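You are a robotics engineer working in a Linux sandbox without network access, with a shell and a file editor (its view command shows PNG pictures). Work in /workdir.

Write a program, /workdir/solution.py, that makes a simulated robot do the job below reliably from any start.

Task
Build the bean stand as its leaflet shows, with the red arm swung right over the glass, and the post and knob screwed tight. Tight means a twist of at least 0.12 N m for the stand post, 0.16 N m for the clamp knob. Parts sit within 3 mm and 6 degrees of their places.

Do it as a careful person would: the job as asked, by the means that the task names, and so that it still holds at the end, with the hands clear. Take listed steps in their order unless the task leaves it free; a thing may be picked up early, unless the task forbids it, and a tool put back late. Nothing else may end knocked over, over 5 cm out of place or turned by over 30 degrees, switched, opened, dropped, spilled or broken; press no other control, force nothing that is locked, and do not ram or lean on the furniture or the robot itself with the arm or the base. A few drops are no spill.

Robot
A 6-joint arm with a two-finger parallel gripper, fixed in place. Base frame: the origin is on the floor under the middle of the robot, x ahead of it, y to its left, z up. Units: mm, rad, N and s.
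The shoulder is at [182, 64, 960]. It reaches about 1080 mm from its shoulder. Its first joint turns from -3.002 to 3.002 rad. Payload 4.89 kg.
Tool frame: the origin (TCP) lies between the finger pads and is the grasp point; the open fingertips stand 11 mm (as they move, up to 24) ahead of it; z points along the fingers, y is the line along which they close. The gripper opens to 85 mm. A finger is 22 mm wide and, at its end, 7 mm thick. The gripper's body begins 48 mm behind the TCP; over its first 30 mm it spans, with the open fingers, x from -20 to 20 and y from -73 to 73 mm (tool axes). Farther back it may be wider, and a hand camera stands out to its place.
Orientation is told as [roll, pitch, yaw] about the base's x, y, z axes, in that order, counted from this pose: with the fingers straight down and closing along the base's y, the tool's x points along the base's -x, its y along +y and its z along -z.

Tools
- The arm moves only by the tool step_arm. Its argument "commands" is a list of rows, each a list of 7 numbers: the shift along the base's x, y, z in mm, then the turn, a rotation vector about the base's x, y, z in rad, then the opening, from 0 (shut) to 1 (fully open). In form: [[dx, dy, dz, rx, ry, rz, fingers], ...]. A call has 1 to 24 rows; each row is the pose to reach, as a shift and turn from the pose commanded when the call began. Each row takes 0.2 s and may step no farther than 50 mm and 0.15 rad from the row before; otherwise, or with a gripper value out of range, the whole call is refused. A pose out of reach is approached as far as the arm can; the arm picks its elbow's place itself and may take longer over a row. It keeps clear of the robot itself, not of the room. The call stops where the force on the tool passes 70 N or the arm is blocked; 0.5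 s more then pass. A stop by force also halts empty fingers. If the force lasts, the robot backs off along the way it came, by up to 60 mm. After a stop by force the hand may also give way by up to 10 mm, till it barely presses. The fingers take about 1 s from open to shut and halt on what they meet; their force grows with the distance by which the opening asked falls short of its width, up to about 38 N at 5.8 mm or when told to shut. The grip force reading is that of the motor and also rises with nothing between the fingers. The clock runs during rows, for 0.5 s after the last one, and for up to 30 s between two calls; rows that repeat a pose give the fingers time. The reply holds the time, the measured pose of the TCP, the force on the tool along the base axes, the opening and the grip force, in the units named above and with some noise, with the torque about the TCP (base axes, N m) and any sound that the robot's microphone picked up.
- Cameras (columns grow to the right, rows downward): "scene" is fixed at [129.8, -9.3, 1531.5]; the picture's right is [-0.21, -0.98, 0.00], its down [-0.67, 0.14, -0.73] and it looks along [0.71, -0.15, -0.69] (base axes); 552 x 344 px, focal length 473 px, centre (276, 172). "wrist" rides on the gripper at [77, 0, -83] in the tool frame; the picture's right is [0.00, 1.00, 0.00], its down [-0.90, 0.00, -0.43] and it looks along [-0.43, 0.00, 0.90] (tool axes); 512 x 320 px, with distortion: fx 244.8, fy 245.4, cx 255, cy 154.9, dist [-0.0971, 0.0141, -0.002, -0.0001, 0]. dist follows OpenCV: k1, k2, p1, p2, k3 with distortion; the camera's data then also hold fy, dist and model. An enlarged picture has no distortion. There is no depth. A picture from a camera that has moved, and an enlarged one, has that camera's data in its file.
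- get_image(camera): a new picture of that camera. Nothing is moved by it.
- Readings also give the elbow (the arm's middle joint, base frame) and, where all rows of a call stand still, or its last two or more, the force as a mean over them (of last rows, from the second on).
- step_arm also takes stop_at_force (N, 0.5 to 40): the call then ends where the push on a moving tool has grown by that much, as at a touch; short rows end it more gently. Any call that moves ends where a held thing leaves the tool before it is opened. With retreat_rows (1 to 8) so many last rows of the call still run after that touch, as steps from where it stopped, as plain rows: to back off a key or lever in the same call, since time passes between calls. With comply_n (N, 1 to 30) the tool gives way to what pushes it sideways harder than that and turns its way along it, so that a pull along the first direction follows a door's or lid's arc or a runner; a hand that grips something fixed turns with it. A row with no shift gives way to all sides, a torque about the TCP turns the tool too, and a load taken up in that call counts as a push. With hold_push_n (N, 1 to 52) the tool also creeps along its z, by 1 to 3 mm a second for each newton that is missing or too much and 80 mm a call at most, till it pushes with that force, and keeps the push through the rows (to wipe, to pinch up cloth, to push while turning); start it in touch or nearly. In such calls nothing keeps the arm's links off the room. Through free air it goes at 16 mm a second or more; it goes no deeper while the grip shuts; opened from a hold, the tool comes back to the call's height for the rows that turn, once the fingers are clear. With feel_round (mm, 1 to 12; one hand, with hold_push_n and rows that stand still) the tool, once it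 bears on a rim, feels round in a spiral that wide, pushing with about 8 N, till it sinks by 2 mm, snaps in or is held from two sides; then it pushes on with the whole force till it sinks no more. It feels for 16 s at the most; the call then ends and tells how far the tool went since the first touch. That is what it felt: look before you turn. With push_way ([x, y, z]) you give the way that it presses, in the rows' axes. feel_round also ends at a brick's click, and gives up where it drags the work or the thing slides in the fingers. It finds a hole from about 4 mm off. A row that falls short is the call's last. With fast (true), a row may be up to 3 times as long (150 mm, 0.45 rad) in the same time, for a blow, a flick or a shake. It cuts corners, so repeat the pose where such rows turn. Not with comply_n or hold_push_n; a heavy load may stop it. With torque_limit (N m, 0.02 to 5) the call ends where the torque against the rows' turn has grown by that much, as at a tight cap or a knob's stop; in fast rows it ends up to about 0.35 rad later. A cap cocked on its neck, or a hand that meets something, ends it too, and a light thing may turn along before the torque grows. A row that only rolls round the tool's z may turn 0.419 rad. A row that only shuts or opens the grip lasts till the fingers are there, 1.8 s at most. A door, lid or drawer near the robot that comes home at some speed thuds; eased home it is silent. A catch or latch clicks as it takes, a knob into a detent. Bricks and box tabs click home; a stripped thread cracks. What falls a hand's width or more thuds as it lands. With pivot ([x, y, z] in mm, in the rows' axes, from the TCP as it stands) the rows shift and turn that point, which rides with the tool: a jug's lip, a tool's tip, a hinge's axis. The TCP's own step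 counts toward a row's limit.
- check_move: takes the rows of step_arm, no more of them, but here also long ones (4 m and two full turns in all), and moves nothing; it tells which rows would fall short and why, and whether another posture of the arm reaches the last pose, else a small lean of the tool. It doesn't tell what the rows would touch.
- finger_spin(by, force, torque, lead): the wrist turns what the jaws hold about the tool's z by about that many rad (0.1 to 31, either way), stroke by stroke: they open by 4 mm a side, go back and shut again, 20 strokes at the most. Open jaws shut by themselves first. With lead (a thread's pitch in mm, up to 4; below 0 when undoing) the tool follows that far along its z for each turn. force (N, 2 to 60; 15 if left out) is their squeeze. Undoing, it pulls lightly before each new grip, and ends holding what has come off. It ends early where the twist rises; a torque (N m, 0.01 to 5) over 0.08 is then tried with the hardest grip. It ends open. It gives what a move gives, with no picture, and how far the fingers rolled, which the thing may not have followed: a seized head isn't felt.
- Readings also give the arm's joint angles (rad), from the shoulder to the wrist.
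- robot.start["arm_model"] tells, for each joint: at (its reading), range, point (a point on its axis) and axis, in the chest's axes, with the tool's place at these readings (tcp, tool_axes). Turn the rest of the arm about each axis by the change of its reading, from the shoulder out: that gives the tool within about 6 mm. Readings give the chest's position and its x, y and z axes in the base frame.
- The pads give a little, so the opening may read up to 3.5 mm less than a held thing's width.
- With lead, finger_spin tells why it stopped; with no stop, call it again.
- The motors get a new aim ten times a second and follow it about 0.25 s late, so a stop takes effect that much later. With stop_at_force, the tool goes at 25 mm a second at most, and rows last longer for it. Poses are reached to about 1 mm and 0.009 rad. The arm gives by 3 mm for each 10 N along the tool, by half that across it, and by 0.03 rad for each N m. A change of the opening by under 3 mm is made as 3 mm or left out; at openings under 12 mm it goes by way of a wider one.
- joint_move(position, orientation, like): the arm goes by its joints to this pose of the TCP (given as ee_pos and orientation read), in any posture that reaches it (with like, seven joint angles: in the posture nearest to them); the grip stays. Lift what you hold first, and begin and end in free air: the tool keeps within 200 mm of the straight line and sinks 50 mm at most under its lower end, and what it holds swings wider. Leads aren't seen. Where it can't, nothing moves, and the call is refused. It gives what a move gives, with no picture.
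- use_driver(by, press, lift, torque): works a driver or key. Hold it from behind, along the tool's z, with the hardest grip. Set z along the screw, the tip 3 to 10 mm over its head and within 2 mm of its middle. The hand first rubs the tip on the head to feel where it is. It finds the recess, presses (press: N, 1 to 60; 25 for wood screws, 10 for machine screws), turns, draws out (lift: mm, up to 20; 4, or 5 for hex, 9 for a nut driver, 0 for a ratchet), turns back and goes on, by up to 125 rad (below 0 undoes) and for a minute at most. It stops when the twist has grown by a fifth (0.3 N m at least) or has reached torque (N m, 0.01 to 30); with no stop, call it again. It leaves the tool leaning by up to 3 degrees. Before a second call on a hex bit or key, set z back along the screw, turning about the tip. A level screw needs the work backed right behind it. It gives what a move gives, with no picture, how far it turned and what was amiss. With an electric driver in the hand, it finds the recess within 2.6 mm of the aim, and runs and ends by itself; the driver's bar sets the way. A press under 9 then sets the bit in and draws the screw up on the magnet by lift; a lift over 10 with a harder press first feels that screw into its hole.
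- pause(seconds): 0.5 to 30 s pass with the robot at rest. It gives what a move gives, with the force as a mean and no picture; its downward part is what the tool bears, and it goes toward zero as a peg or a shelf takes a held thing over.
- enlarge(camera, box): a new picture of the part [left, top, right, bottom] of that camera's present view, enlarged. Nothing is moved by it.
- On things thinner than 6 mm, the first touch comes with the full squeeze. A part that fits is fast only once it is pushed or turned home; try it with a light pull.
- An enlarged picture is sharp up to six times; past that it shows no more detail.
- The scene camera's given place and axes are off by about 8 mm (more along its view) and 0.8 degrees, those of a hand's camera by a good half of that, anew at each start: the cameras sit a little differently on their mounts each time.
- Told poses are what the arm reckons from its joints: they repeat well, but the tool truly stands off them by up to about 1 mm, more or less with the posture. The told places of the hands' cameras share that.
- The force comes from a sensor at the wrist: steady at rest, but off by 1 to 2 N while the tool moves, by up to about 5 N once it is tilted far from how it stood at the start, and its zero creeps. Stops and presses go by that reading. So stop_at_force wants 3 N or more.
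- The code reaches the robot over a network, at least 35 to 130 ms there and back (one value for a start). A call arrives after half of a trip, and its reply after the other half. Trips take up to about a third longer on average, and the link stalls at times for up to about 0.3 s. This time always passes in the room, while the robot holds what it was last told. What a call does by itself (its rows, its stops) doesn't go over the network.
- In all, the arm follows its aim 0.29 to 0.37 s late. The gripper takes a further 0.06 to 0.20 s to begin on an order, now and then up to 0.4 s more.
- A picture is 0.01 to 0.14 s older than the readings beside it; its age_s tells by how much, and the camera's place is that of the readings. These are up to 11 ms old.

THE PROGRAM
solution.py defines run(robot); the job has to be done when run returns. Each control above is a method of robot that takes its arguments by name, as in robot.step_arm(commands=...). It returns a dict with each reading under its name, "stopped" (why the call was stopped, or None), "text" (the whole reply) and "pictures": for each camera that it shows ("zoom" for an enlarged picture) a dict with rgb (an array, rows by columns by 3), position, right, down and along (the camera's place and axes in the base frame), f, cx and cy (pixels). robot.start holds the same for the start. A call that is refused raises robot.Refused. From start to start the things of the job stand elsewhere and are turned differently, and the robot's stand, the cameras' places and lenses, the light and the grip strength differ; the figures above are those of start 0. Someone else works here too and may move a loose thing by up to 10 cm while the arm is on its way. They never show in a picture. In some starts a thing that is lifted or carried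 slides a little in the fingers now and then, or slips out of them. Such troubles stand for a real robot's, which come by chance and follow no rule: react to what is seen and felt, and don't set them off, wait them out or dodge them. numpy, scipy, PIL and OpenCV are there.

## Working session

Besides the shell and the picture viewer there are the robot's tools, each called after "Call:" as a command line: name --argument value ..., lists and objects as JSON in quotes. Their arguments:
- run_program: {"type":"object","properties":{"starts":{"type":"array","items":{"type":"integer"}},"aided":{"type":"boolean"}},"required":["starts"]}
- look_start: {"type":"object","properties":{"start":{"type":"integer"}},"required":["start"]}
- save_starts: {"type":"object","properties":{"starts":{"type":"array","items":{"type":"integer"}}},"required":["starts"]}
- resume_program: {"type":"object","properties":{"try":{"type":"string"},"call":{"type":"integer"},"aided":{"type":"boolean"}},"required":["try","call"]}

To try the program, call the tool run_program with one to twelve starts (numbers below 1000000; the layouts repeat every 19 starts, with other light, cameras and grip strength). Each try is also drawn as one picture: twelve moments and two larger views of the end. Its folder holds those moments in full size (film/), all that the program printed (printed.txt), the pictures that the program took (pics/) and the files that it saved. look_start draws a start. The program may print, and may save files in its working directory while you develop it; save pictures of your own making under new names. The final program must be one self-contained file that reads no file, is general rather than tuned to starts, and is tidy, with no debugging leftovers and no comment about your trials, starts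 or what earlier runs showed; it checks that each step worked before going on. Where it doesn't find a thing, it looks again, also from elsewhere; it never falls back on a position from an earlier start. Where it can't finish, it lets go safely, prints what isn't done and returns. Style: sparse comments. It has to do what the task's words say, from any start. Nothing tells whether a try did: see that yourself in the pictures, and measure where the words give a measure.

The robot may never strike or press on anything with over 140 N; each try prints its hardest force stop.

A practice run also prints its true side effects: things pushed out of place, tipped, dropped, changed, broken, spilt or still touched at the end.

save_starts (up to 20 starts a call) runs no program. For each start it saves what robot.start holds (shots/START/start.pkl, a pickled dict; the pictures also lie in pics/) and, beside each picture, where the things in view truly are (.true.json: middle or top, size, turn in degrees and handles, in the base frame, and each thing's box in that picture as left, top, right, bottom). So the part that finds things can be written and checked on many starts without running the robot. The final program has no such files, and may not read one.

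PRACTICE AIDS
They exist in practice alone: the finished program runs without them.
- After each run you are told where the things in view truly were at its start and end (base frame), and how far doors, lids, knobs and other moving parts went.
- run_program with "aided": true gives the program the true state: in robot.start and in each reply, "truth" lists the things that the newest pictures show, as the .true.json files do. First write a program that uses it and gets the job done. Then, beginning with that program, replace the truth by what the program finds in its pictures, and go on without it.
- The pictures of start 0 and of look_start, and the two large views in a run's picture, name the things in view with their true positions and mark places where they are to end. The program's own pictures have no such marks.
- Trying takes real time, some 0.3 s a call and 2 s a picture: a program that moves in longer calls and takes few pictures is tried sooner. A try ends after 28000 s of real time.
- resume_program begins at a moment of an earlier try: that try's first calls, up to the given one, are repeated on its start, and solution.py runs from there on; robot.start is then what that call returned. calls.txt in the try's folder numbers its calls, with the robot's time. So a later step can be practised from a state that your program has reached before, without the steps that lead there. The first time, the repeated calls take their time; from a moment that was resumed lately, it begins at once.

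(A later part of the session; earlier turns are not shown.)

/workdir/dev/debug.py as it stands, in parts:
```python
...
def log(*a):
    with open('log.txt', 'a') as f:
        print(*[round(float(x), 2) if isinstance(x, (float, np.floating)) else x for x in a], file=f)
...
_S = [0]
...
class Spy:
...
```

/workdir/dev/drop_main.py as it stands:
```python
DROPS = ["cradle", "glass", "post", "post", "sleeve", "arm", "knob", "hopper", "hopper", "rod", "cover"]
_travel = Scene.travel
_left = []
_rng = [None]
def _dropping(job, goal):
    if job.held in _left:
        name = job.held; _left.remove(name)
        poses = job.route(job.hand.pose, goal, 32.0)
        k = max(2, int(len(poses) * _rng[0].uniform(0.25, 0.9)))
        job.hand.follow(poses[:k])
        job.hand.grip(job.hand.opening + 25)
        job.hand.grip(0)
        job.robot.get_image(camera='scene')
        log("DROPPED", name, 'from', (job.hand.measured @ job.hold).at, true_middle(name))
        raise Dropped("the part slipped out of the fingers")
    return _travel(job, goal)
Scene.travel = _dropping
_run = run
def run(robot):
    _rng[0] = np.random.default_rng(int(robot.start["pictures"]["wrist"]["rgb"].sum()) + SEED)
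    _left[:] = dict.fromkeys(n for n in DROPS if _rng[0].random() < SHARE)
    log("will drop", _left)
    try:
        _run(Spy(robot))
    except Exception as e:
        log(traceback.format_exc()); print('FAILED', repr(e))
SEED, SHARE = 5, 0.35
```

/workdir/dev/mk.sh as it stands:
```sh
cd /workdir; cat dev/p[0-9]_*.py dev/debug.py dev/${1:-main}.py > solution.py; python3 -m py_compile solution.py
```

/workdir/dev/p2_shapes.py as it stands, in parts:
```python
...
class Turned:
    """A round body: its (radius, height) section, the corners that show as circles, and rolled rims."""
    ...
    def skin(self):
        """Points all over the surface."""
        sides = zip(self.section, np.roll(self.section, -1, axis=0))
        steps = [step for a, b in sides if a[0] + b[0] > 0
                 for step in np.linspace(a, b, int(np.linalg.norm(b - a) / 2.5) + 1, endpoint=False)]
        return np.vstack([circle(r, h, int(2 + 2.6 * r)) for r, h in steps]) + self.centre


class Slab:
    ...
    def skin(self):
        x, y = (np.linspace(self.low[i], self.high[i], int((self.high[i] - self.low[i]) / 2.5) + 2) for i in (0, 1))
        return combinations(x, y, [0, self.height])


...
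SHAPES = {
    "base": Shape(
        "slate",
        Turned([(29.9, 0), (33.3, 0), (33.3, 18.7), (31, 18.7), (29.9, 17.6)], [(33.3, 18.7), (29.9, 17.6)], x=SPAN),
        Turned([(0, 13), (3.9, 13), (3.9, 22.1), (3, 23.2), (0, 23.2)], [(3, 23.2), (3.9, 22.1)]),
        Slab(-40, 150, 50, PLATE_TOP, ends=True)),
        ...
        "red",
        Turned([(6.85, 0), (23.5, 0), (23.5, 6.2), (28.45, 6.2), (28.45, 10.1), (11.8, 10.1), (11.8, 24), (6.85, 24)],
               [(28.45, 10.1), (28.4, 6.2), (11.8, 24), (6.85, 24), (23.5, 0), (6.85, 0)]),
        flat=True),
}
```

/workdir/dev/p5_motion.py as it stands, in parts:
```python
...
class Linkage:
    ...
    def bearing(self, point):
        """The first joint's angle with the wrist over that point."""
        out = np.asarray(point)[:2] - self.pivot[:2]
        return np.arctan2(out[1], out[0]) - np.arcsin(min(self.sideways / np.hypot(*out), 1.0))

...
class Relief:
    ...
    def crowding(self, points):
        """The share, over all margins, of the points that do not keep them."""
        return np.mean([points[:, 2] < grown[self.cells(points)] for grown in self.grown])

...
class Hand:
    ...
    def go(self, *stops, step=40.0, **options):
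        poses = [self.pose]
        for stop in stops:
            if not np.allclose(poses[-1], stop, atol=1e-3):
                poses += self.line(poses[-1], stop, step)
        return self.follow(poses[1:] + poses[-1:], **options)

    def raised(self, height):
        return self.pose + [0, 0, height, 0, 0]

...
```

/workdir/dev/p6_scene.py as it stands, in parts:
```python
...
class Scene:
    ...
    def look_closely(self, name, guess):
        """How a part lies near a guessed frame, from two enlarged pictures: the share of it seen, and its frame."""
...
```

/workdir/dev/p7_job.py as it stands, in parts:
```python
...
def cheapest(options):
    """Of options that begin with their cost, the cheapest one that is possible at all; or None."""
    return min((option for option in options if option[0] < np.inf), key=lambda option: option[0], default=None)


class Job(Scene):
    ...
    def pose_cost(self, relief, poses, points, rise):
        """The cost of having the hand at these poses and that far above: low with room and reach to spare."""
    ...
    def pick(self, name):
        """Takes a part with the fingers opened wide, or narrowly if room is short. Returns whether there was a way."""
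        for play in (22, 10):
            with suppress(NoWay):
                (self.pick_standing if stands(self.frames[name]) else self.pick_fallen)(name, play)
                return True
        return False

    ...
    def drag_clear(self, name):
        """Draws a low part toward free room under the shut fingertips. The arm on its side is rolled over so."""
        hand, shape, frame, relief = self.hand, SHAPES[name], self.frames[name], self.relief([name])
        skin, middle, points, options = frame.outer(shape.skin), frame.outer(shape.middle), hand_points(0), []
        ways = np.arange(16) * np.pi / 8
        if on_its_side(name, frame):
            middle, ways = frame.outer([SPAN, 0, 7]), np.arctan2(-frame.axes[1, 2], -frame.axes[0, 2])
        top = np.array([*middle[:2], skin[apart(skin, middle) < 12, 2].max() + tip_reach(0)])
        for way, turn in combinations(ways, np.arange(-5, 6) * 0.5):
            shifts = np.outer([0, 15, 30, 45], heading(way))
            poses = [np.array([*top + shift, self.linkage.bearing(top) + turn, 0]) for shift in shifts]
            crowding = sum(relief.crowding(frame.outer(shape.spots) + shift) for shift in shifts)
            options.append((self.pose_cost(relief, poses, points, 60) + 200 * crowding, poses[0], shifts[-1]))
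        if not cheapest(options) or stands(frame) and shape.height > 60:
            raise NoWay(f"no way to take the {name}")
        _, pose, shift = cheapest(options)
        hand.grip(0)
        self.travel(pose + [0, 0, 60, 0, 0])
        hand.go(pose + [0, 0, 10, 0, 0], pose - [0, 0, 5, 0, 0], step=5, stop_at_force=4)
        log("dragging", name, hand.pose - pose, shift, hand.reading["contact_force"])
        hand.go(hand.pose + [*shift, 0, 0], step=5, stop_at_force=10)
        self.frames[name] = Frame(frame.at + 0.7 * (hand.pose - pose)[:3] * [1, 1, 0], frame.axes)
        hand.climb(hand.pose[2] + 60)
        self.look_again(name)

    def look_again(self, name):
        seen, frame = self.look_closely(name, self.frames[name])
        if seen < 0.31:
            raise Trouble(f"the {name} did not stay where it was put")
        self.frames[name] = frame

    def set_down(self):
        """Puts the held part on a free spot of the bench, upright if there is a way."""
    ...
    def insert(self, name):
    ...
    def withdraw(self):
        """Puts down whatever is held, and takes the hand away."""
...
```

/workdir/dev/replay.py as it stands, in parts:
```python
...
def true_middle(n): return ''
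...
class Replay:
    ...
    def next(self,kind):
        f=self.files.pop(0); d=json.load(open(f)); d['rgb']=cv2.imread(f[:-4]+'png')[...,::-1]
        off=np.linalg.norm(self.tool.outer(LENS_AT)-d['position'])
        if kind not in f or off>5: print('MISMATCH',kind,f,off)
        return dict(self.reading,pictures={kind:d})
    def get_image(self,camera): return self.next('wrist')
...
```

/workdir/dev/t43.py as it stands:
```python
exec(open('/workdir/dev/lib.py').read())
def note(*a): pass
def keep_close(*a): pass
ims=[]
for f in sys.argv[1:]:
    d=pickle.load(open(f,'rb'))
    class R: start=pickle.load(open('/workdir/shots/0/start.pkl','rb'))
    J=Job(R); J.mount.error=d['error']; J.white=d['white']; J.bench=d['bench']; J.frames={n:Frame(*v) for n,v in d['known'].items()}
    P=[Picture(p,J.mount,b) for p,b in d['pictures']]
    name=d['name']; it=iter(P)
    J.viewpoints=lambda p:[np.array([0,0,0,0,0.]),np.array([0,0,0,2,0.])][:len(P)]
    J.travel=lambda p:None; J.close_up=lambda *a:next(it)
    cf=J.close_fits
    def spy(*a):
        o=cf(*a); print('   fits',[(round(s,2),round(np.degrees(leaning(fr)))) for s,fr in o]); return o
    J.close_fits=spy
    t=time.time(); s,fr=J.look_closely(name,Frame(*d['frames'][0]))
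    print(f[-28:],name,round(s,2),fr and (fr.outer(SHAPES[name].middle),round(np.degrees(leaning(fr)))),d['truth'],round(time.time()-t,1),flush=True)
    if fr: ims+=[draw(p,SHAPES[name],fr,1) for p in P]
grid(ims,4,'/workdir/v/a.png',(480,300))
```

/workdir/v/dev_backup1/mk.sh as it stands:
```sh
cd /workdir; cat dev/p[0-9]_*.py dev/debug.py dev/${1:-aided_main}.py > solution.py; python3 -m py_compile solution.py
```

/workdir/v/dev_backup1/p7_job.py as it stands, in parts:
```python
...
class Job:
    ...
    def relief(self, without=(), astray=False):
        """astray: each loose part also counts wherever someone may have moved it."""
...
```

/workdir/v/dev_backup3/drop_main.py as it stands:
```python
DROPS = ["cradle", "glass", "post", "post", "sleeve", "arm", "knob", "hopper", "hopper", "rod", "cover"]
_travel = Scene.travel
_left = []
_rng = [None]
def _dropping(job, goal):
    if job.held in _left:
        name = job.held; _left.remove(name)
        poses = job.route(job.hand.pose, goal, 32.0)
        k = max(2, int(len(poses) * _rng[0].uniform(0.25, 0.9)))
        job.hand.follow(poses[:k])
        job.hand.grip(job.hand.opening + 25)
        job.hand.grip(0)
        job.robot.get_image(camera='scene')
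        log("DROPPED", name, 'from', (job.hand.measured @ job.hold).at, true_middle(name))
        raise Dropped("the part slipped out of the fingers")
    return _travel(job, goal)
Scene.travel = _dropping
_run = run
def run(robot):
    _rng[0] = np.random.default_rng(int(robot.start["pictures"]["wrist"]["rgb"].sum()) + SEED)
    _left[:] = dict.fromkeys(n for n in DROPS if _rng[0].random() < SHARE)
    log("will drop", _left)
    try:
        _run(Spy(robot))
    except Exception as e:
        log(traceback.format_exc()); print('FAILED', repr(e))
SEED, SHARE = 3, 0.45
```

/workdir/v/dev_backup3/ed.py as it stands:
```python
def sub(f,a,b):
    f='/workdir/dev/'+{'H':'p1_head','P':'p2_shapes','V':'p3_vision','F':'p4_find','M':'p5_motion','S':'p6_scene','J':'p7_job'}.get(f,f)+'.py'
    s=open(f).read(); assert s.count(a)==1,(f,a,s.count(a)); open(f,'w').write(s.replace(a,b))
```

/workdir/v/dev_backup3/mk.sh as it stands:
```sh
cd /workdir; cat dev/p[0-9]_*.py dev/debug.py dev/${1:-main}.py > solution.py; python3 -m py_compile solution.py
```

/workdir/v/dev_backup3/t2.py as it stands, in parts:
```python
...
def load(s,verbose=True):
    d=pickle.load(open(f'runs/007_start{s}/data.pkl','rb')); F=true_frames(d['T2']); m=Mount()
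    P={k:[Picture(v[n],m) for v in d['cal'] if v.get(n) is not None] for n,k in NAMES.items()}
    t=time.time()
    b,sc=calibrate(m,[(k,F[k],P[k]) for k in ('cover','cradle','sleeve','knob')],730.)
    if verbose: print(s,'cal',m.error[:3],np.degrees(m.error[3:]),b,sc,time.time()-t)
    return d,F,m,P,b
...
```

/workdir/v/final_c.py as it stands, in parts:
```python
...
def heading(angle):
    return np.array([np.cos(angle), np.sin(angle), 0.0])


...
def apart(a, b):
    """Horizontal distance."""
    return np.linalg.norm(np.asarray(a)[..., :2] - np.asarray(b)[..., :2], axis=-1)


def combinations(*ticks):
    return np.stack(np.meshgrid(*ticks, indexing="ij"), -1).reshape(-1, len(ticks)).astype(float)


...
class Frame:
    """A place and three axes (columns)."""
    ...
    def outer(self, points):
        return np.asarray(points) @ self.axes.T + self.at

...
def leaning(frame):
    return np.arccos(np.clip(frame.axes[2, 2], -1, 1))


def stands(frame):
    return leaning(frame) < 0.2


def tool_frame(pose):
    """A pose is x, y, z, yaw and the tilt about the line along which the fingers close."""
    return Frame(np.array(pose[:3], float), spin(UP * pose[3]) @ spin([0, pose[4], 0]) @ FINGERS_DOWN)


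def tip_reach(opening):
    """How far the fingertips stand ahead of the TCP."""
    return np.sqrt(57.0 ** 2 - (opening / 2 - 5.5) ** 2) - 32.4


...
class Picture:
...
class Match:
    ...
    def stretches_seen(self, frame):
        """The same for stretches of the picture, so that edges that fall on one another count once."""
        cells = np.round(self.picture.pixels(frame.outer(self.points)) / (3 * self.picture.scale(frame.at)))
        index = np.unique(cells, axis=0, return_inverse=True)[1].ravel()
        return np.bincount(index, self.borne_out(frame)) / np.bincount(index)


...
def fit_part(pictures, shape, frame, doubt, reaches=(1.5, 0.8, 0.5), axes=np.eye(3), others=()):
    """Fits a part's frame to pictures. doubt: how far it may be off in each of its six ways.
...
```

View /workdir/v/b.png

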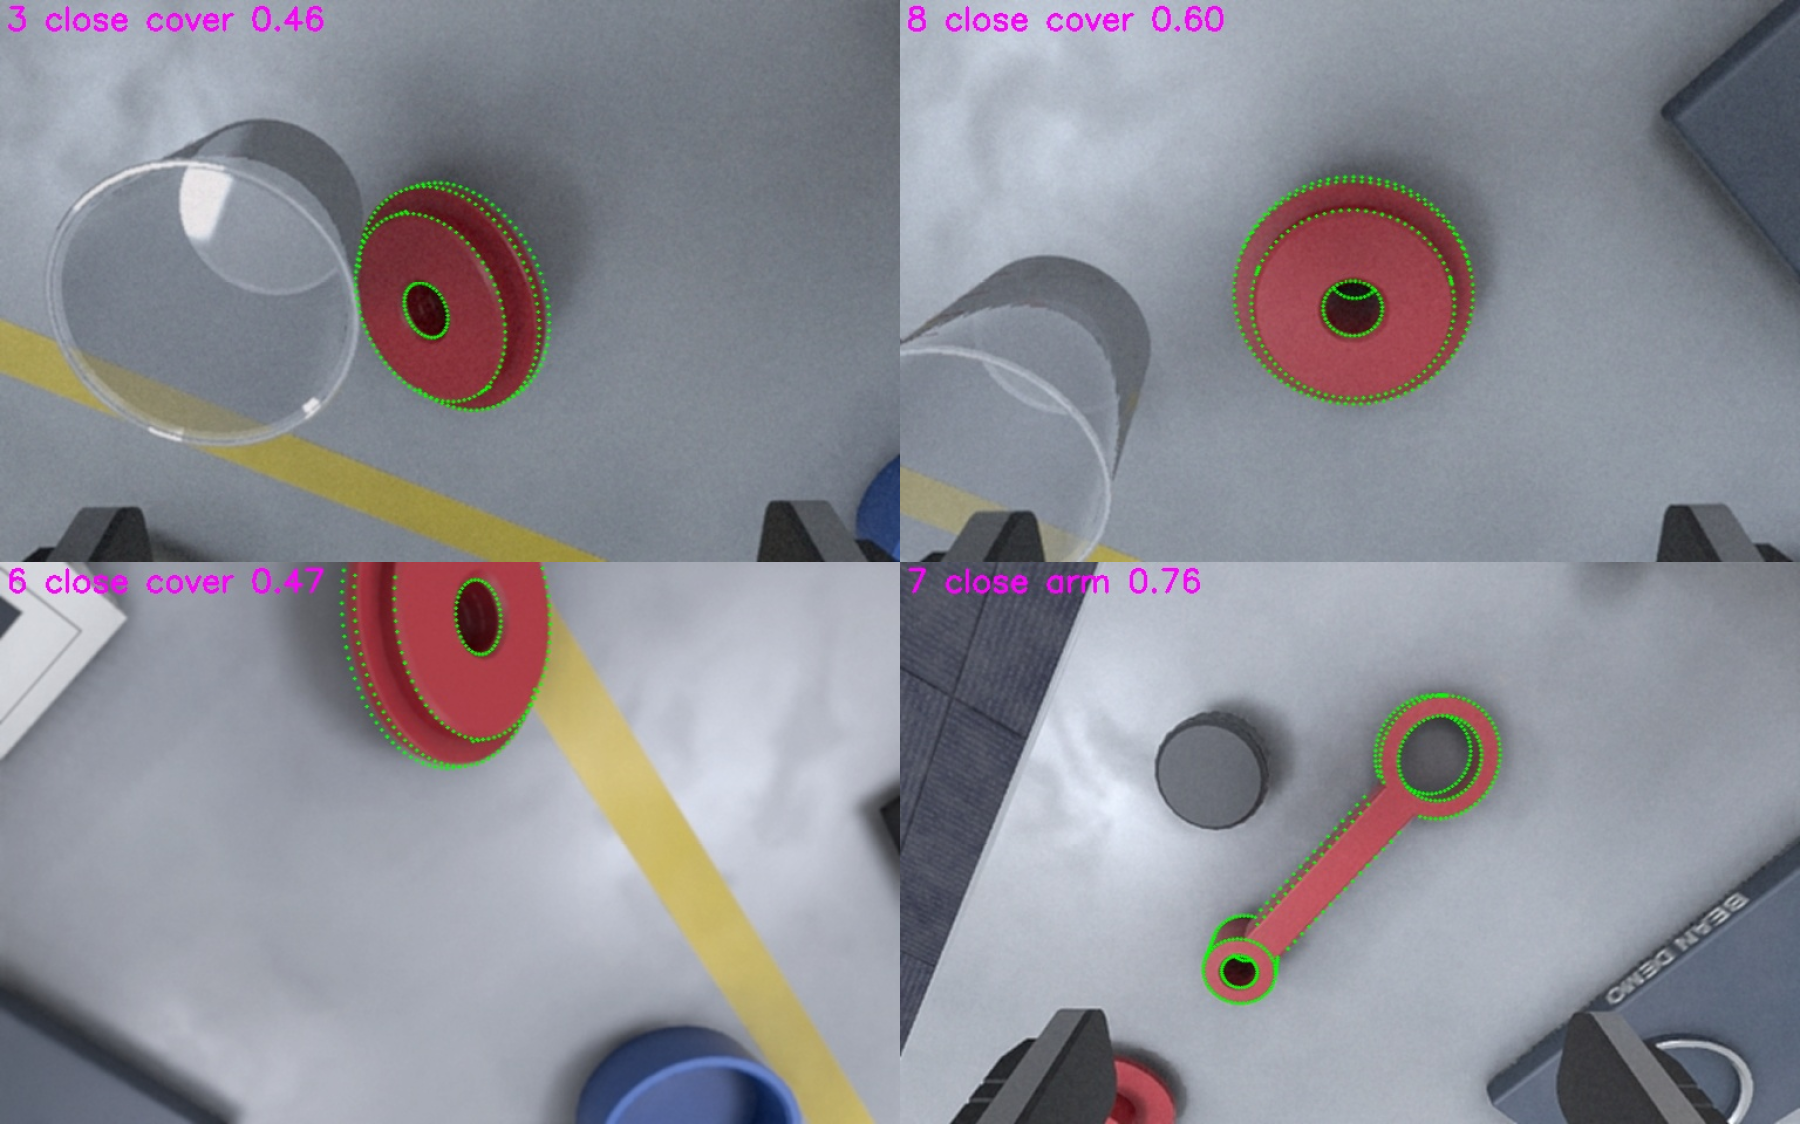

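```bash
cd /workdir && cat > dev/t44.py <<'EOF'
exec(open('/workdir/dev/lib.py').read())
def note(*a): pass
def keep_close(*a): pass
cases=[]
for f in ['runs/064_start10880/close002.pkl','runs/064_start10880/close007.pkl','runs/064_start9/close005.pkl','runs/064_start9/close006.pkl']:
    d=pickle.load(open(f,'rb'))
    class R: start=pickle.load(open('/workdir/shots/0/start.pkl','rb'))
    J=Job(R); J.mount.error=d['error']; J.white=d['white']; J.bench=d['bench']; J.frames={n:Frame(*v) for n,v in d['known'].items()}
    P=[Picture(p,J.mount,b) for p,b in d['pictures']]; it=iter(P)
    J.viewpoints=lambda p:[np.array([0,0,0,0,0.]),np.array([0,0,0,2,0.])][:len(P)]
    J.travel=lambda p:None; J.close_up=lambda *a:next(it)
    s,fr=J.look_closely('cover',Frame(*d['frames'][0])); print(f,s,len(P))
    if fr and s>0.4: cases.append((P,fr))
shape=SHAPES['cover']; body=shape.bodies[0]
def score(c):
    body.circles=c; out=[]
    for P,fr in cases:
        f,_,ms=fit_part(P,shape,fr,[2,2,2,.05,.05,.05])
        seen=np.concatenate([m.stretches_seen(f) for m in ms]); out.append(seen.sum()/(len(seen)+10))
    return np.array(out)
c=[list(x) for x in body.circles]; print(score(c))
for i in (4,5,1):
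    best=[]
    for dr,dh in combinations(np.arange(-1.2,0.9,0.4),[0,0.4,0.8] if i>3 else [-0.4,0,0.4]):
        t=[list(x) for x in c]; t[i]=[c[i][0]+dr,c[i][1]+dh]; s=score(t); best.append((s.mean(),t[i],s))
    best.sort(key=lambda b:-b[0]); print(i,best[:4]); c[i]=best[0][1]
print('add',score(c+[[23.5,6.2]]),score(c+[[23.5,0.8]]), 'without top', score(c[1:]))
EOF
python3 dev/t44.py
```

```text
runs/064_start10880/close002.pkl 0.4554907082403792 2
runs/064_start10880/close007.pkl 0.6008767248795192 2
runs/064_start9/close005.pkl 0.4704640772485514 2
runs/064_start9/close006.pkl 0.45029577138152704 2
[0.46 0.61 0.45 0.45]
4 [(np.float64(0.5832496239267195), [np.float64(23.5), np.float64(0.8)], array([0.56, 0.63, 0.55, 0.59])), (np.float64(0.5637628221331483), [np.float64(23.9), np.float64(0.8)], array([0.54, 0.58, 0.55, 0.58])), (np.float64(0.5391952043066799), [np.float64(23.5), np.float64(0.4)], array([0.56, 0.62, 0.47, 0.51])), (np.float64(0.5362071680137588), [np.float64(23.1), np.float64(0.8)], array([0.47, 0.65, 0.48, 0.54]))]
5 [(np.float64(0.6499775215841189), [np.float64(7.6499999999999995), np.float64(0.8)], array([0.63, 0.69, 0.63, 0.65])), (np.float64(0.6304641726721385), [np.float64(6.449999999999999), np.float64(0.8)], array([0.62, 0.69, 0.61, 0.61])), (np.float64(0.6186170481590202), [np.float64(7.25), np.float64(0.8)], array([0.6 , 0.69, 0.57, 0.62])), (np.float64(0.6129482884793302), [np.float64(7.6499999999999995), np.float64(0.0)], array([0.62, 0.59, 0.62, 0.63]))]
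1 [(np.float64(0.6644174561771428), [np.float64(28.799999999999997), np.float64(6.6000000000000005)], array([0.61, 0.8 , 0.59, 0.65])), (np.float64(0.6580804204406547), [np.float64(28.799999999999997), np.float64(6.2)], array([0.58, 0.76, 0.61, 0.69])), (np.float64(0.6499775215841189), [np.float64(28.4), np.float64(6.2)], array([0.63, 0.69, 0.63, 0.65])), (np.float64(0.6355550939412975), [np.float64(28.4), np.float64(6.6000000000000005)], array([0.64, 0.68, 0.58, 0.65]))]
add [0.59 0.78 0.64 0.71] [0.51 0.79 0.44 0.59] without top [0.53 0.84 0.48 0.53]
```

```bash
cd /workdir && cat > /tmp/e5.py <<'EOF'
import sys; sys.path.insert(0,'/workdir/dev')
from ed import sub
sub('P','''(23.5, 0), (6.85, 0)]),
        flat''','''(23.5, 0.8), (6.85, 0.8)]),
        flat''')
sub('P','''        Turned([(6.85, 0), (23.5, 0), (23.5, 6.2), (28.45, 6.2), (28.45, 10.1), (11.8, 10.1), (11.8, 24), (6.85, 24)],
''','''        Turned([(6.85, 0.8), (7.6, 0), (22.7, 0), (23.5, 0.8), (23.5, 6.2), (28.45, 6.2), (28.45, 10.1), (11.8, 10.1),
                (11.8, 24), (6.85, 24)],
''')
s=open('/workdir/dev/p7_job.py').read()
a=s.index('        top = np.array([*middle[:2], skin[apart'); b=s.index('        if not cheapest(options) or stands(frame) and')
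new='''        top = np.array([*middle[:2], skin[apart(skin, middle) < 12, 2].max()])
        for way, turn, tilt in combinations(ways, np.arange(-6, 7) * 0.45, (0, -0.6, 0.6)):
            pose = np.array([0, 0, 0, self.linkage.bearing(top) + turn, tilt])
            pose[:3] = top - tool_frame(pose).outer([-11 * np.sign(tilt), 0, tip_reach(0)])
            shifts = np.outer([0, 15, 30, 45], heading(way))
            cost = self.pose_cost(relief, [pose + [*shift, 0, 0] for shift in shifts], points, 60) + 20 * abs(tilt)
            cost += 200 * sum(relief.crowding(frame.outer(shape.spots) + shift) for shift in shifts)
            options.append((cost + max(apart(top + shifts[-1], self.linkage.pivot) - 800, 0) / 5, pose, shifts[-1]))
'''
open('/workdir/dev/p7_job.py','w').write(s[:a]+new+s[b:])
sub('J','''        hand.go(pose + [0, 0, 10, 0, 0], pose - [0, 0, 5, 0, 0], step=5, stop_at_force=4)
''','''        hand.go(pose + [0, 0, 10, 0, 0], pose - [0, 0, 12, 0, 0], step=5, stop_at_force=4)
''')
sub('J','''        hand.go(hand.pose + [*shift, 0, 0], step=5, stop_at_force=10)
''','''        hand.go(hand.raised(-0.8), hand.raised(-0.8) + [*shift, 0, 0], step=5, stop_at_force=12)
''')
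sub('J','''        """Draws a low part toward free room under the shut fingertips. The arm on its side is rolled over so."""''',
'''        """Draws a low part toward free room and into reach under the shut fingertips, or rolls the arm off its side."""''')
EOF
python3 /tmp/e5.py; python3 dev/t43.py runs/064_start10880/close00[27].pkl runs/064_start9/close00[256].pkl runs/064_start4/close00*.pkl | grep -v fits; grep -n "" runs/064_start9/texts.txt | tail -3 | cut -c1-200; grep -n "step_arm" runs/064_start9/texts.txt | awk -F'[][]' '{print $1,$2}' | sed -n 118,135p; ls runs/064_start9/*.pkl; cat runs/064_start9/calls.txt | sed -n 1,3p
```

```text
/064_start10880/close002.pkl cover 0.62 (array([ 949.25, -155.08,  747.3 ]), 141) [([949.0, -156.0, 746.0], [57.0, 57.0, 24.0], [714.0, 778.0])] 1.1
/064_start10880/close007.pkl cover 0.65 (array([ 920.59, -118.78,  742.91]), 179) [([921.0, -119.0, 742.0], [57.0, 57.0, 24.0], [730.0, 754.0])] 1.1
runs/064_start9/close002.pkl cover 0.66 (array([1001.95,  -64.4 ,  741.73]), 0) [([1002.0, -65.0, 742.0], [57.0, 57.0, 24.0], [730.0, 754.0])] 2.1
runs/064_start9/close005.pkl cover 0.6 (array([1054.14, -128.5 ,  746.46]), 141) [([1055.0, -130.0, 746.0], [57.0, 57.0, 24.0], [714.0, 778.0])] 1.7
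runs/064_start9/close006.pkl cover 0.61 (array([1054.5 , -128.4 ,  745.95]), 141) [([1055.0, -130.0, 746.0], [57.0, 57.0, 24.0], [714.0, 778.0])] 1.9
runs/064_start4/close002.pkl cover 0.76 (array([944.62, -83.23, 743.03]), 0) [([945.0, -84.0, 742.0], [57.0, 57.0, 24.0], [730.0, 754.0])] 1.5
runs/064_start4/close005.pkl cover 0.81 (array([922.44, -95.33, 742.37]), 0) [([922.0, -96.0, 742.0], [57.0, 57.0, 24.0], [730.0, 754.0])] 1.2
265:265 enlarge None None None None {'camera': 'wrist', 'box': [251, 58, 478, 200]} []
266:266 step_arm 592.5 [956.5, -115.7, 857.4] [-0.8, -0.5, 0.5] 85.2 {} []
267:267 step_arm 595.4 [891.7, -108.0, 1079.8] [-0.8, -1.1, 0.2] 85.2 {} []
215:215 step_arm 477.2  963.5, -95.7, 852.6
216:216 step_arm 480.1  894.6, -88.1, 1080.2
217:217 step_arm 481.3  894.6, -88.1, 1080.2
218:218 step_arm 482.2  894.6, -88.1, 1080.2
219:219 step_arm 485.4  456.5, -191.0, 1080.1
221:221 step_arm 487.1  489.3, -98.1, 1080.2
223:223 step_arm 488.9  499.7, 0.2, 1080.3
225:225 step_arm 490.6  489.4, 98.6, 1080.4
227:227 step_arm 492.3  456.3, 191.6, 1080.5
229:229 step_arm 494.4  601.0, 261.5, 1080.2
231:231 step_arm 496.1  633.2, 176.8, 1080.0
233:233 step_arm 497.8  653.4, 89.8, 1080.2
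235:235 step_arm 499.5  660.4, -0.0, 1080.4
237:237 step_arm 501.3  653.2, -90.0, 1080.6
239:239 step_arm 503.0  633.4, -177.2, 1080.6
241:241 step_arm 504.7  600.7, -260.9, 1080.6
243:243 step_arm 522.2  753.8, -250.7, 1080.7
245:245 step_arm 524.0  775.2, -179.1, 1080.0
runs/064_start9/again3.pkl
runs/064_start9/again4.pkl
runs/064_start9/again5.pkl
runs/064_start9/again6.pkl
runs/064_start9/again7.pkl
runs/064_start9/again8.pkl
runs/064_start9/close002.pkl
runs/064_start9/close005.pkl
runs/064_start9/close006.pkl
runs/064_start9/close007.pkl
runs/064_start9/survey2.pkl
1 1.4 s step_arm
2 3.5 s step_arm
3 3.5 s get_image
```

```bash
cd /workdir && cat > dev/resume2_main.py <<'EOF'
def run(robot):
    robot = Spy(robot)
    try:
        robot.start['pictures']['wrist'] = robot.get_image(camera='wrist')['pictures']['wrist']
        d, first = (pickle.load(open(f'/workdir/runs/{RUN}/{f}.pkl', 'rb')) for f in (PK, 'survey2'))
        job = Job(robot)
        job.mount.error, job.bench, job.white, job.fixtures = d['error'], d['bench'], d['white'], d['fixtures']
        job.frames = {n: Frame(*f) for n, f in d['frames'].items()}
        job.done = list(d['done'])
        places = np.array([f[0][:2] for f in first['frames'].values()])
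        spots = combinations(*(np.arange(low, high, 20) for low, high in zip(places.min(0), places.max(0))), job.bench)
        job.free_spots = spots[Delaunay(places).find_simplex(spots[:, :2]) >= 0]
        _S[0] = 10
        job.look_again(name := NAME)
        for k in range(6):
            log('LIES', name, job.frames[name].outer(SHAPES[name].middle), np.degrees(leaning(job.frames[name])), job.frames[name].axes[2], true_middle(name))
            if stands(job.frames[name]): break
            if job.pick(name): job.set_down()
            else: job.drag_clear(name)
        job.withdraw()
    except Exception as e:
        log(traceback.format_exc()); print('FAILED', repr(e))
RUN, PK, NAME = '064_start9', 'again8', 'cover'
EOF
sh dev/mk.sh resume2_main
```

```text
(no output)
```

Call:
resume_program --try "064_start9" --call 267 --aided true

```text
start 9: the program ran to its end; ended at 679 s after 31 calls; force stops 0; side effects: none; picture: runs/065_start9/film.png
truly, at the start (base frame, mm): stand base middle [860.0, 6.0, 741.0], turned 149.0 degrees; glass cradle middle [933.0, -220.0, 742.0], turned -63.0 degrees; measuring glass middle [796.0, -135.0, 763.0], turned -117.0 degrees; spacer sleeve middle [716.0, -164.0, 745.0], turned 88.0 degrees; swing arm middle [679.0, -61.0, 741.0], turned 14.0 degrees; bean hopper middle [521.0, 60.0, 772.0], turned -93.0 degrees; stopper rod middle [649.0, 69.0, 806.0], turned -45.0 degrees; hopper cover middle [1047.0, -192.0, 742.0], turned -67.0 degrees; stand post middle [608.0, 28.0, 800.0], turned -45.0 degrees; clamp knob middle [735.0, -227.0, 741.0], turned 132.0 degrees; blue bulb adapter middle [457.0, 101.0, 777.0], turned -45.0 degrees; green bulb adapter middle [514.0, 158.0, 777.0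], turned -45.0 degrees; red bulb middle [397.0, 162.0, 772.0], turned -45.0 degrees
truly, at the end (base frame, mm): stand base middle [860.0, 6.0, 741.0], turned 149.0 degrees; glass cradle middle [933.0, -220.0, 742.0], turned -63.0 degrees; measuring glass middle [796.0, -135.0, 763.0], turned -117.0 degrees; spacer sleeve middle [716.0, -164.0, 745.0], turned 88.0 degrees; swing arm middle [679.0, -61.0, 741.0], turned 14.0 degrees; bean hopper middle [521.0, 60.0, 772.0], turned -93.0 degrees; stopper rod middle [649.0, 69.0, 806.0], turned -45.0 degrees; hopper cover middle [709.0, 23.0, 742.0], turned 14.0 degrees; stand post middle [608.0, 28.0, 800.0], turned -45.0 degrees; clamp knob middle [735.0, -227.0, 741.0], turned 132.0 degrees; bean stand leaflet middle [970.0, 158.0, 863.0], turned -45.0 degrees; green bulb adapter middle [514.0, 158.0, 777.0], turned -45.0 degrees; blue bulb adapter middle [457.0, 101.0, 777.0], turned -45.0 degrees
truly, parts that move: brown mailer left inner wall turns from 90 (shut) to 0 (open) degrees: 0 at the start, 0 to 0 on the way, 0 at the end; brown mailer left wall top turns from 90 (shut) to 0 (open) degrees: 0 at the start, 0 to 0 on the way, 0 at the end; brown mailer left outer wall turns from 90 (shut) to 0 (open) degrees: -0 at the start, -0 to -0 on the way, -0 at the end; brown mailer left back ear turns from 90 (shut) to 0 (open) degrees: 0 at the start, 0 to 0 on the way, 0 at the end; brown mailer left lid wing turns from 90 (shut) to 0 (open) degrees: 0 at the start, 0 to 0 on the way, 0 at the end
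```

```bash
cd /workdir && cat runs/065*/log.txt | cut -c1-220
```

```text
  [1] close cover [1056.69 -135.61  755.7 ] 0.58 140.58
LIES cover [1054.39 -128.34  746.44] 140.58 [-0.63 -0.03 -0.77] [([1055.0, -130.0, 746.0], [57.0, 57.0, 24.0], [714.0, 778.0])]
dragging cover [  0.   0. -12.   0.   0.] [-41.57 -17.22   0.  ] [-1.2, -1.8, -0.3]
  [2] close cover [1050.11 -115.97  753.7 ] 0.65 179.68
LIES cover [1050.14 -115.91  741.7 ] 179.68 [-0.    0.01 -1.  ] [([1051.0, -117.0, 742.0], [57.0, 57.0, 24.0], [730.0, 754.0])]
gripped cover [-0.   -0.01 -0.43] 56.0 37.3 [ 0.  -0.8]
set down cover [ 0.21 -0.26  0.02] 71.78 [-0.71  1.09]
  [3] close cover [707.89  23.64 730.33] 0.74 0.0
LIES cover [707.87  23.64 742.33] 0.0 [0. 0. 1.] [([709.0, 23.0, 742.0], [57.0, 57.0, 24.0], [730.0, 754.0])]
```

```bash
cd /workdir && sed -i 's/^SEED, SHARE = .*/SEED, SHARE = 11, 0.3/' dev/drop_main.py && sh dev/mk.sh drop_main
```

```text
(no output)
```

Call:
run_program --starts '[1,5,6,11,13,16]' --aided true

```text
start 1: the program ran to its end; ended at 1330 s after 632 calls; force stops 0; side effects: none; picture: runs/066_start1/film.png
truly, at the start (base frame, mm): stand base middle [796.0, 103.0, 741.0], turned -57.0 degrees; glass cradle middle [967.0, -42.0, 742.0], turned 51.0 degrees; measuring glass middle [856.0, -104.0, 763.0], turned -6.0 degrees; spacer sleeve middle [685.0, 327.0, 745.0], turned -40.0 degrees; swing arm middle [744.0, -8.0, 741.0], turned -43.0 degrees; bean hopper middle [609.0, 39.0, 772.0], turned 7.0 degrees; stopper rod middle [614.0, 175.0, 806.0], turned -45.0 degrees; hopper cover middle [782.0, -162.0, 742.0], turned 143.0 degrees; stand post middle [573.0, 134.0, 800.0], turned -45.0 degrees; clamp knob middle [703.0, -85.0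, 741.0], turned -122.0 degrees; green bulb adapter middle [479.0, 264.0, 777.0], turned -45.0 degrees; blue bulb adapter middle [422.0, 207.0, 777.0], turned -45.0 degrees; blue bulb middle [418.0, 325.0, 772.0], turned -45.0 degrees; red bulb middle [361.0, 268.0, 772.0], turned -45.0 degrees; yellow bulb adapter middle [357.0, 385.0, 777.0], turned -45.0 degrees; dome night light middle [301.0, 329.0, 773.0], turned -45.0 degrees
truly, at the end (base frame, mm): stand base middle [796.0, 103.0, 741.0], turned -57.0 degrees; glass cradle middle [821.0, 64.0, 756.0], turned 108.0 degrees; measuring glass middle [820.0, 65.0, 781.0], turned 6.0 degrees; spacer sleeve middle [766.0, 149.0, 830.0], turned -105.0 degrees; swing arm middle [795.0, 104.0, 854.0], turned -57.0 degrees; bean hopper middle [820.0, 64.0, 868.0], turned 8.0 degrees; stopper rod middle [820.0, 63.0, 900.0], turned -56.0 degrees; hopper cover middle [821.0, 63.0, 917.0], turned 165.0 degrees; stand post middle [766.0, 149.0, 810.0], turned -66.0 degrees; clamp knob middle [766.0, 149.0, 878.0], turned -96.0 degrees; bean stand leaflet middle [952.0, 239.0, 863.0], turned -45.0 degrees; lens box middle [986.0, -173.0, 739.0], turned 43.0 degrees
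truly, parts that move: brown mailer left inner wall turns from 90 (shut) to 0 (open) degrees: 0 at the start, 0 to 0 on the way, 0 at the end; brown mailer left back ear turns from 90 (shut) to 0 (open) degrees: 0 at the start, 0 to 0 on the way, 0 at the end; brown mailer left lid wing turns from 90 (shut) to 0 (open) degrees: 0 at the start, 0 to 0 on the way, 0 at the end; brown mailer left wall top turns from 90 (shut) to 0 (open) degrees: 0 at the start, 0 to 0 on the way, 0 at the end; brown mailer left outer wall turns from 90 (shut) to 0 (open) degrees: -0 at the start, -0 to -0 on the way, -0 at the end; brown mailer left front ear turns from 90 (shut) to 0 (open) degrees: -0 at the start, -0 to -0 on the way, -0 at the end
Trouble: the part slipped out of the fingers.
Trouble: the part slipped out of the fingers.
Trouble: the part slipped out of the fingers.
The bean stand is built.

start 5: the program ran to its end; ended at 1486 s after 592 calls; force stops 0; side effects: none; picture: runs/066_start5/film.png
truly, at the start (base frame, mm): stand base middle [843.0, 71.0, 741.0], turned -45.0 degrees; glass cradle middle [853.0, -135.0, 742.0], turned 78.0 degrees; measuring glass middle [923.0, -64.0, 763.0], turned 12.0 degrees; spacer sleeve middle [690.0, 62.0, 745.0], turned -139.0 degrees; swing arm middle [761.0, -46.0, 741.0], turned 158.0 degrees; bean hopper middle [613.0, 197.0, 772.0], turned 104.0 degrees; stopper rod middle [649.0, 140.0, 806.0], turned -45.0 degrees; hopper cover middle [697.0, -142.0, 742.0], turned -74.0 degrees; stand post middle [608.0, 99.0, 800.0], turned -45.0 degrees; clamp knob middle [631.0, -2.0, 741.0], turned 69.0 degrees; blue bulb adapter middle [458.0, 172.0, 777.0], turned -45.0 degrees; green bulb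 adapter middle [514.0, 228.0, 777.0], turned -45.0 degrees; red bulb middle [397.0, 233.0, 772.0], turned -45.0 degrees; blue bulb middle [453.0, 289.0, 772.0], turned -45.0 degrees; yellow bulb adapter middle [392.0, 350.0, 777.0], turned -45.0 degrees
truly, at the end (base frame, mm): stand base middle [843.0, 71.0, 741.0], turned -45.0 degrees; glass cradle middle [874.0, 38.0, 756.0], turned 72.0 degrees; measuring glass middle [874.0, 37.0, 801.0], turned 27.0 degrees; spacer sleeve middle [690.0, 62.0, 745.0], turned -139.0 degrees; swing arm middle [761.0, -46.0, 741.0], turned 158.0 degrees; bean hopper middle [613.0, 197.0, 772.0], turned 104.0 degrees; stopper rod middle [649.0, 140.0, 806.0], turned -45.0 degrees; hopper cover middle [697.0, -142.0, 742.0], turned -74.0 degrees; stand post middle [608.0, 99.0, 800.0], turned -45.0 degrees; clamp knob middle [631.0, -2.0, 741.0], turned 69.0 degrees; bean stand leaflet middle [938.0, 228.0, 863.0], turned -43.0 degrees; lens box middle [1022.0, -209.0, 739.0], turned 43.0 degrees
truly, parts that move: brown mailer left inner wall turns from 90 (shut) to 0 (open) degrees: 0 at the start, 0 to 0 on the way, 0 at the end; brown mailer left wall top turns from 90 (shut) to 0 (open) degrees: 0 at the start, 0 to 0 on the way, 0 at the end; brown mailer left front ear turns from 90 (shut) to 0 (open) degrees: -0 at the start, -0 to -0 on the way, -0 at the end; brown mailer left outer wall turns from 90 (shut) to 0 (open) degrees: -0 at the start, -0 to -0 on the way, -0 at the end; brown mailer left back ear turns from 90 (shut) to 0 (open) degrees: 0 at the start, 0 to 0 on the way, 0 at the end
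Trouble: the part slipped out of the fingers.
Trouble: the glass is not where it was expected.
Trouble: the glass is not where it was expected.
Trouble: the glass is not where it was expected.
Trouble: the glass is not where it was expected.
Trouble: the glass is not where it was expected.
Trouble: the glass is not where it was expected.
Trouble: the glass is not where it was expected.
Stopped: the glass is not where it was expected. Not done: fitting the glass, fitting the post, screwing the post tight, fitting the sleeve, fitting the arm, fitting the knob, clamping the arm over the glass, fitting the hopper, fitting the rod, checking the hopper's place, fitting the cover, the last check.

start 6: the program ran to its end; ended at 1424 s after 727 calls; force stops 0; side effects: none; picture: runs/066_start6/film.png
truly, at the start (base frame, mm): stand base middle [842.0, 159.0, 741.0], turned 130.0 degrees; glass cradle middle [936.0, -121.0, 742.0], turned -36.0 degrees; measuring glass middle [925.0, 10.0, 763.0], turned -95.0 degrees; spacer sleeve middle [510.0, 173.0, 745.0], turned 163.0 degrees; swing arm middle [728.0, 90.0, 741.0], turned -38.0 degrees; bean hopper middle [700.0, 262.0, 778.0], turned -45.0 degrees; stopper rod middle [649.0, 211.0, 806.0], turned -45.0 degrees; hopper cover middle [791.0, -56.0, 742.0], turned -44.0 degrees; stand post middle [608.0, 170.0, 800.0], turned -45.0 degrees; clamp knob middle [638.0, 27.0, 741.0], turned -6.0 degrees; blue bulb middle [453.0, 360.0, 772.0], turned -45.0 degrees; red bulb middle [397.0, 303.0, 772.0], turned -45.0 degrees; green bulb adapter middle [514.0, 299.0, 777.0], turned -45.0 degrees; blue bulb adapter middle [458.0, 243.0, 777.0], turned -45.0 degrees; yellow bulb adapter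 middle [392.0, 421.0, 777.0], turned -45.0 degrees; dome night light middle [336.0, 364.0, 773.0], turned -45.0 degrees
truly, at the end (base frame, mm): stand base middle [841.0, 159.0, 741.0], turned 130.0 degrees; glass cradle middle [812.0, 192.0, 756.0], turned -15.0 degrees; measuring glass middle [812.0, 192.0, 781.0], turned -82.0 degrees; spacer sleeve middle [876.0, 116.0, 830.0], turned -163.0 degrees; swing arm middle [842.0, 157.0, 854.0], turned 130.0 degrees; bean hopper middle [813.0, 193.0, 868.0], turned -49.0 degrees; stopper rod middle [812.0, 193.0, 900.0], turned -48.0 degrees; hopper cover middle [812.0, 193.0, 917.0], turned -32.0 degrees; stand post middle [876.0, 116.0, 810.0], turned -64.0 degrees; clamp knob middle [876.0, 116.0, 878.0], turned -37.0 degrees; bean stand leaflet middle [1008.0, 241.0, 863.0], turned -46.0 degrees; green bulb adapter middle [514.0, 299.0, 777.0], turned -45.0 degrees
truly, parts that move: brown mailer left inner wall turns from 90 (shut) to 0 (open) degrees: 0 at the start, 0 to 0 on the way, 0 at the end; brown mailer left wall top turns from 90 (shut) to 0 (open) degrees: 0 at the start, 0 to 0 on the way, 0 at the end; brown mailer left outer wall turns from 90 (shut) to 0 (open) degrees: -0 at the start, -0 to -0 on the way, -0 at the end; brown mailer left lid wing turns from 90 (shut) to 0 (open) degrees: 0 at the start, 0 to 0 on the way, 0 at the end; brown mailer left back ear turns from 90 (shut) to 0 (open) degrees: 0 at the start, 0 to 0 on the way, 0 at the end; brown mailer left front ear turns from 90 (shut) to 0 (open) degrees: -0 at the start, -0 to -0 on the way, -0 at the end
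Trouble: the part slipped out of the fingers.
Trouble: the part slipped out of the fingers.
Trouble: the part slipped out of the fingers.
Trouble: the part slipped out of the fingers.
The bean stand is built.

start 11: the program ran to its end; ended at 1644 s after 872 calls; force stops 0; side effects: none; picture: runs/066_start11/film.png
truly, at the start (base frame, mm): stand base middle [825.0, 231.0, 741.0], turned -68.0 degrees; glass cradle middle [808.0, -52.0, 742.0], turned -149.0 degrees; measuring glass middle [943.0, 94.0, 763.0], turned 133.0 degrees; spacer sleeve middle [575.0, 310.0, 745.0], turned 45.0 degrees; swing arm middle [700.0, 105.0, 741.0], turned 50.0 degrees; bean hopper middle [699.0, 427.0, 772.0], turned 124.0 degrees; stopper rod middle [649.0, 281.0, 806.0], turned -45.0 degrees; hopper cover middle [853.0, 36.0, 742.0], turned -33.0 degrees; stand post middle [608.0, 240.0, 800.0], turned -45.0 degrees; clamp knob middle [756.0, 20.0, 741.0], turned 134.0 degrees; blue bulb adapter middle [458.0, 313.0, 777.0], turned -45.0 degrees; red bulb middle [397.0, 374.0, 772.0], turned -45.0 degrees; dome night light middle [336.0, 435.0, 773.0], turned -45.0 degrees; green bulb adapter middle [514.0, 370.0, 777.0], turned -45.0 degrees; blue bulb middle [453.0, 431.0, 772.0], turned -45.0 degrees; yellow bulb adapter middle [392.0, 491.0, 777.0], turned -45.0 degrees
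truly, at the end (base frame, mm): stand base middle [825.0, 231.0, 741.0], turned -68.0 degrees; glass cradle middle [841.0, 189.0, 756.0], turned -79.0 degrees; measuring glass middle [841.0, 188.0, 781.0], turned 140.0 degrees; spacer sleeve middle [804.0, 282.0, 830.0], turned 87.0 degrees; swing arm middle [810.0, 229.0, 855.0], turned -83.0 degrees; bean hopper middle [694.0, 128.0, 772.0], turned 149.0 degrees; stopper rod middle [649.0, 281.0, 806.0], turned -45.0 degrees; hopper cover middle [851.0, 35.0, 742.0], turned -33.0 degrees; stand post middle [804.0, 282.0, 810.0], turned -53.0 degrees; clamp knob middle [804.0, 282.0, 878.0], turned 154.0 degrees; blue bulb adapter middle [458.0, 313.0, 777.0], turned -45.0 degrees; green bulb adapter middle [514.0, 370.0, 777.0], turned -45.0 degrees
truly, parts that move: brown mailer left inner wall turns from 90 (shut) to 0 (open) degrees: 0 at the start, 0 to 0 on the way, 0 at the end; brown mailer left wall top turns from 90 (shut) to 0 (open) degrees: 0 at the start, 0 to 0 on the way, 0 at the end; brown mailer left outer wall turns from 90 (shut) to 0 (open) degrees: -0 at the start, -0 to -0 on the way, -0 at the end; brown mailer left back ear turns from 90 (shut) to 0 (open) degrees: 0 at the start, 0 to 0 on the way, 0 at the end; brown mailer left front ear turns from 90 (shut) to 0 (open) degrees: -0 at the start, -0 to -0 on the way, -0 at the end
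Trouble: the part slipped out of the fingers.
Trouble: the part slipped out of the fingers.
Trouble: the arm is not where it was expected.
Trouble: the arm is not where it was expected.
Trouble: the arm is not where it was expected.
Trouble: the arm is not where it was expected.
Trouble: the arm is not where it was expected.
Trouble: the arm is not where it was expected.
Stopped: the arm is not where it was expected. Not done: fitting the hopper, fitting the rod, checking the hopper's place, fitting the cover, the last check.

start 13: the program ran to its end; ended at 2154 s after 1014 calls; force stops 0; side effects: none; picture: runs/066_start13/film.png
truly, at the start (base frame, mm): stand base middle [975.0, 129.0, 741.0], turned -44.0 degrees; glass cradle middle [1013.0, -176.0, 742.0], turned 145.0 degrees; measuring glass middle [859.0, -59.0, 763.0], turned -6.0 degrees; spacer sleeve middle [924.0, -227.0, 745.0], turned -39.0 degrees; swing arm middle [756.0, 23.0, 741.0], turned -56.0 degrees; bean hopper middle [819.0, 310.0, 772.0], turned 125.0 degrees; stopper rod middle [755.0, 175.0, 806.0], turned -45.0 degrees; hopper cover middle [813.0, 109.0, 742.0], turned -136.0 degrees; stand post middle [714.0, 134.0, 800.0], turned -45.0 degrees; clamp knob middle [590.0, 118.0, 741.0], turned 84.0 degrees; dome night light middle [442.0, 329.0, 773.0], turned -45.0 degrees; yellow bulb adapter middle [499.0, 385.0, 777.0], turned -45.0 degrees; red bulb middle [503.0, 268.0, 772.0], turned -45.0 degrees; blue bulb middle [559.0, 325.0, 772.0], turned -45.0 degrees; blue bulb adapter middle [564.0, 207.0, 777.0], turned -45.0 degrees; green bulb adapter middle [620.0, 264.0, 777.0], turned -45.0 degrees
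truly, at the end (base frame, mm): stand base middle [975.0, 129.0, 741.0], turned -44.0 degrees; glass cradle middle [1007.0, 97.0, 756.0], turned -117.0 degrees; measuring glass middle [1007.0, 97.0, 781.0], turned 6.0 degrees; spacer sleeve middle [936.0, 167.0, 830.0], turned -16.0 degrees; swing arm middle [974.0, 131.0, 855.0], turned -43.0 degrees; bean hopper middle [845.0, 186.0, 754.0], turned 161.0 degrees; stopper rod middle [648.0, 92.0, 783.0], turned -58.0 degrees; hopper cover middle [749.0, -9.0, 742.0], turned 156.0 degrees; stand post middle [936.0, 167.0, 810.0], turned -65.0 degrees; clamp knob middle [936.0, 167.0, 878.0], turned -63.0 degrees; green bulb adapter middle [620.0, 264.0, 777.0], turned -45.0 degrees; bean stand leaflet middle [1092.0, 250.0, 863.0], turned -45.0 degrees; blue bulb adapter middle [564.0, 207.0, 777.0], turned -45.0 degrees; blue bulb middle [559.0, 325.0, 772.0], turned -45.0 degrees
truly, parts that move: brown mailer left inner wall turns from 90 (shut) to 0 (open) degrees: 0 at the start, 0 to 0 on the way, 0 at the end; brown mailer left back ear turns from 90 (shut) to 0 (open) degrees: 0 at the start, 0 to 0 on the way, 0 at the end; brown mailer left lid wing turns from 90 (shut) to 0 (open) degrees: 0 at the start, 0 to 0 on the way, 0 at the end; brown mailer lid turns from 90 (shut) to 0 (open) degrees: -0 at the start, -0 to -0 on the way, -0 at the end; brown mailer left wall top turns from 90 (shut) to 0 (open) degrees: 0 at the start, 0 to 0 on the way, 0 at the end; brown mailer left outer wall turns from 90 (shut) to 0 (open) degrees: -0 at the start, -0 to -0 on the way, -0 at the end; brown mailer left front ear turns from 90 (shut) to 0 (open) degrees: -0 at the start, -0 to -0 on the way, -0 at the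 end; brown mailer front wall turns from 90 (shut) to 0 (open) degrees: 0 at the start, 0 to 0 on the way, 0 at the end
Trouble: the part slipped out of the fingers.
Trouble: the part slipped out of the fingers.
Trouble: the part slipped out of the fingers.
Trouble: the part slipped out of the fingers.
Trouble: the fingers met something on the way down to the hopper.
Trouble: the fingers met something on the way down to the hopper.
Trouble: the fingers met something on the way down to the hopper.
Trouble: the fingers met something on the way down to the hopper.
Trouble: the fingers met something on the way down to the hopper.
Stopped: the fingers met something on the way down to the hopper. Not done: fitting the hopper, fitting the rod, checking the hopper's place, fitting the cover, the last check.

start 16: the program ran to its end; ended at 1475 s after 713 calls; force stops 0; side effects: none; picture: runs/066_start16/film.png
truly, at the start (base frame, mm): stand base middle [836.0, 93.0, 741.0], turned -30.0 degrees; glass cradle middle [1069.0, -98.0, 742.0], turned 62.0 degrees; measuring glass middle [916.0, -82.0, 763.0], turned 118.0 degrees; spacer sleeve middle [739.0, 265.0, 745.0], turned -166.0 degrees; swing arm middle [790.0, -107.0, 741.0], turned -42.0 degrees; bean hopper middle [626.0, -60.0, 772.0], turned 81.0 degrees; stopper rod middle [649.0, 140.0, 806.0], turned -45.0 degrees; hopper cover middle [533.0, 43.0, 742.0], turned 68.0 degrees; stand post middle [608.0, 99.0, 800.0], turned -45.0 degrees; clamp knob middle [725.0, -141.0, 741.0], turned -29.0 degrees; blue bulb adapter middle [458.0, 172.0, 777.0], turned -45.0 degrees; green bulb adapter middle [514.0, 228.0, 777.0], turned -45.0 degrees; red bulb middle [397.0, 233.0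, 772.0], turned -45.0 degrees; blue bulb middle [453.0, 289.0, 772.0], turned -45.0 degrees; dome night light middle [336.0, 293.0, 773.0], turned -45.0 degrees; yellow bulb adapter middle [392.0, 350.0, 777.0], turned -45.0 degrees
truly, at the end (base frame, mm): stand base middle [836.0, 93.0, 741.0], turned -30.0 degrees; glass cradle middle [876.0, 71.0, 756.0], turned -122.0 degrees; measuring glass middle [876.0, 71.0, 781.0], turned 127.0 degrees; spacer sleeve middle [789.0, 121.0, 830.0], turned -175.0 degrees; swing arm middle [835.0, 94.0, 854.0], turned -30.0 degrees; bean hopper middle [875.0, 71.0, 868.0], turned 98.0 degrees; stopper rod middle [876.0, 71.0, 900.0], turned -49.0 degrees; hopper cover middle [877.0, 71.0, 917.0], turned 65.0 degrees; stand post middle [788.0, 121.0, 810.0], turned -53.0 degrees; clamp knob middle [788.0, 120.0, 878.0], turned -11.0 degrees; bean stand leaflet middle [985.0, 215.0, 863.0], turned -45.0 degrees
truly, parts that move: brown mailer left inner wall turns from 90 (shut) to 0 (open) degrees: 0 at the start, 0 to 0 on the way, 0 at the end; brown mailer left wall top turns from 90 (shut) to 0 (open) degrees: 0 at the start, 0 to 0 on the way, 0 at the end; brown mailer left outer wall turns from 90 (shut) to 0 (open) degrees: -0 at the start, -0 to -0 on the way, -0 at the end; brown mailer left back ear turns from 90 (shut) to 0 (open) degrees: 0 at the start, 0 to 0 on the way, 0 at the end; brown mailer left lid wing turns from 90 (shut) to 0 (open) degrees: 0 at the start, 0 to 0 on the way, 0 at the end
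Trouble: the part slipped out of the fingers.
Trouble: the part slipped out of the fingers.
Trouble: the part slipped out of the fingers.
Trouble: the part slipped out of the fingers.
The bean stand is built.
```

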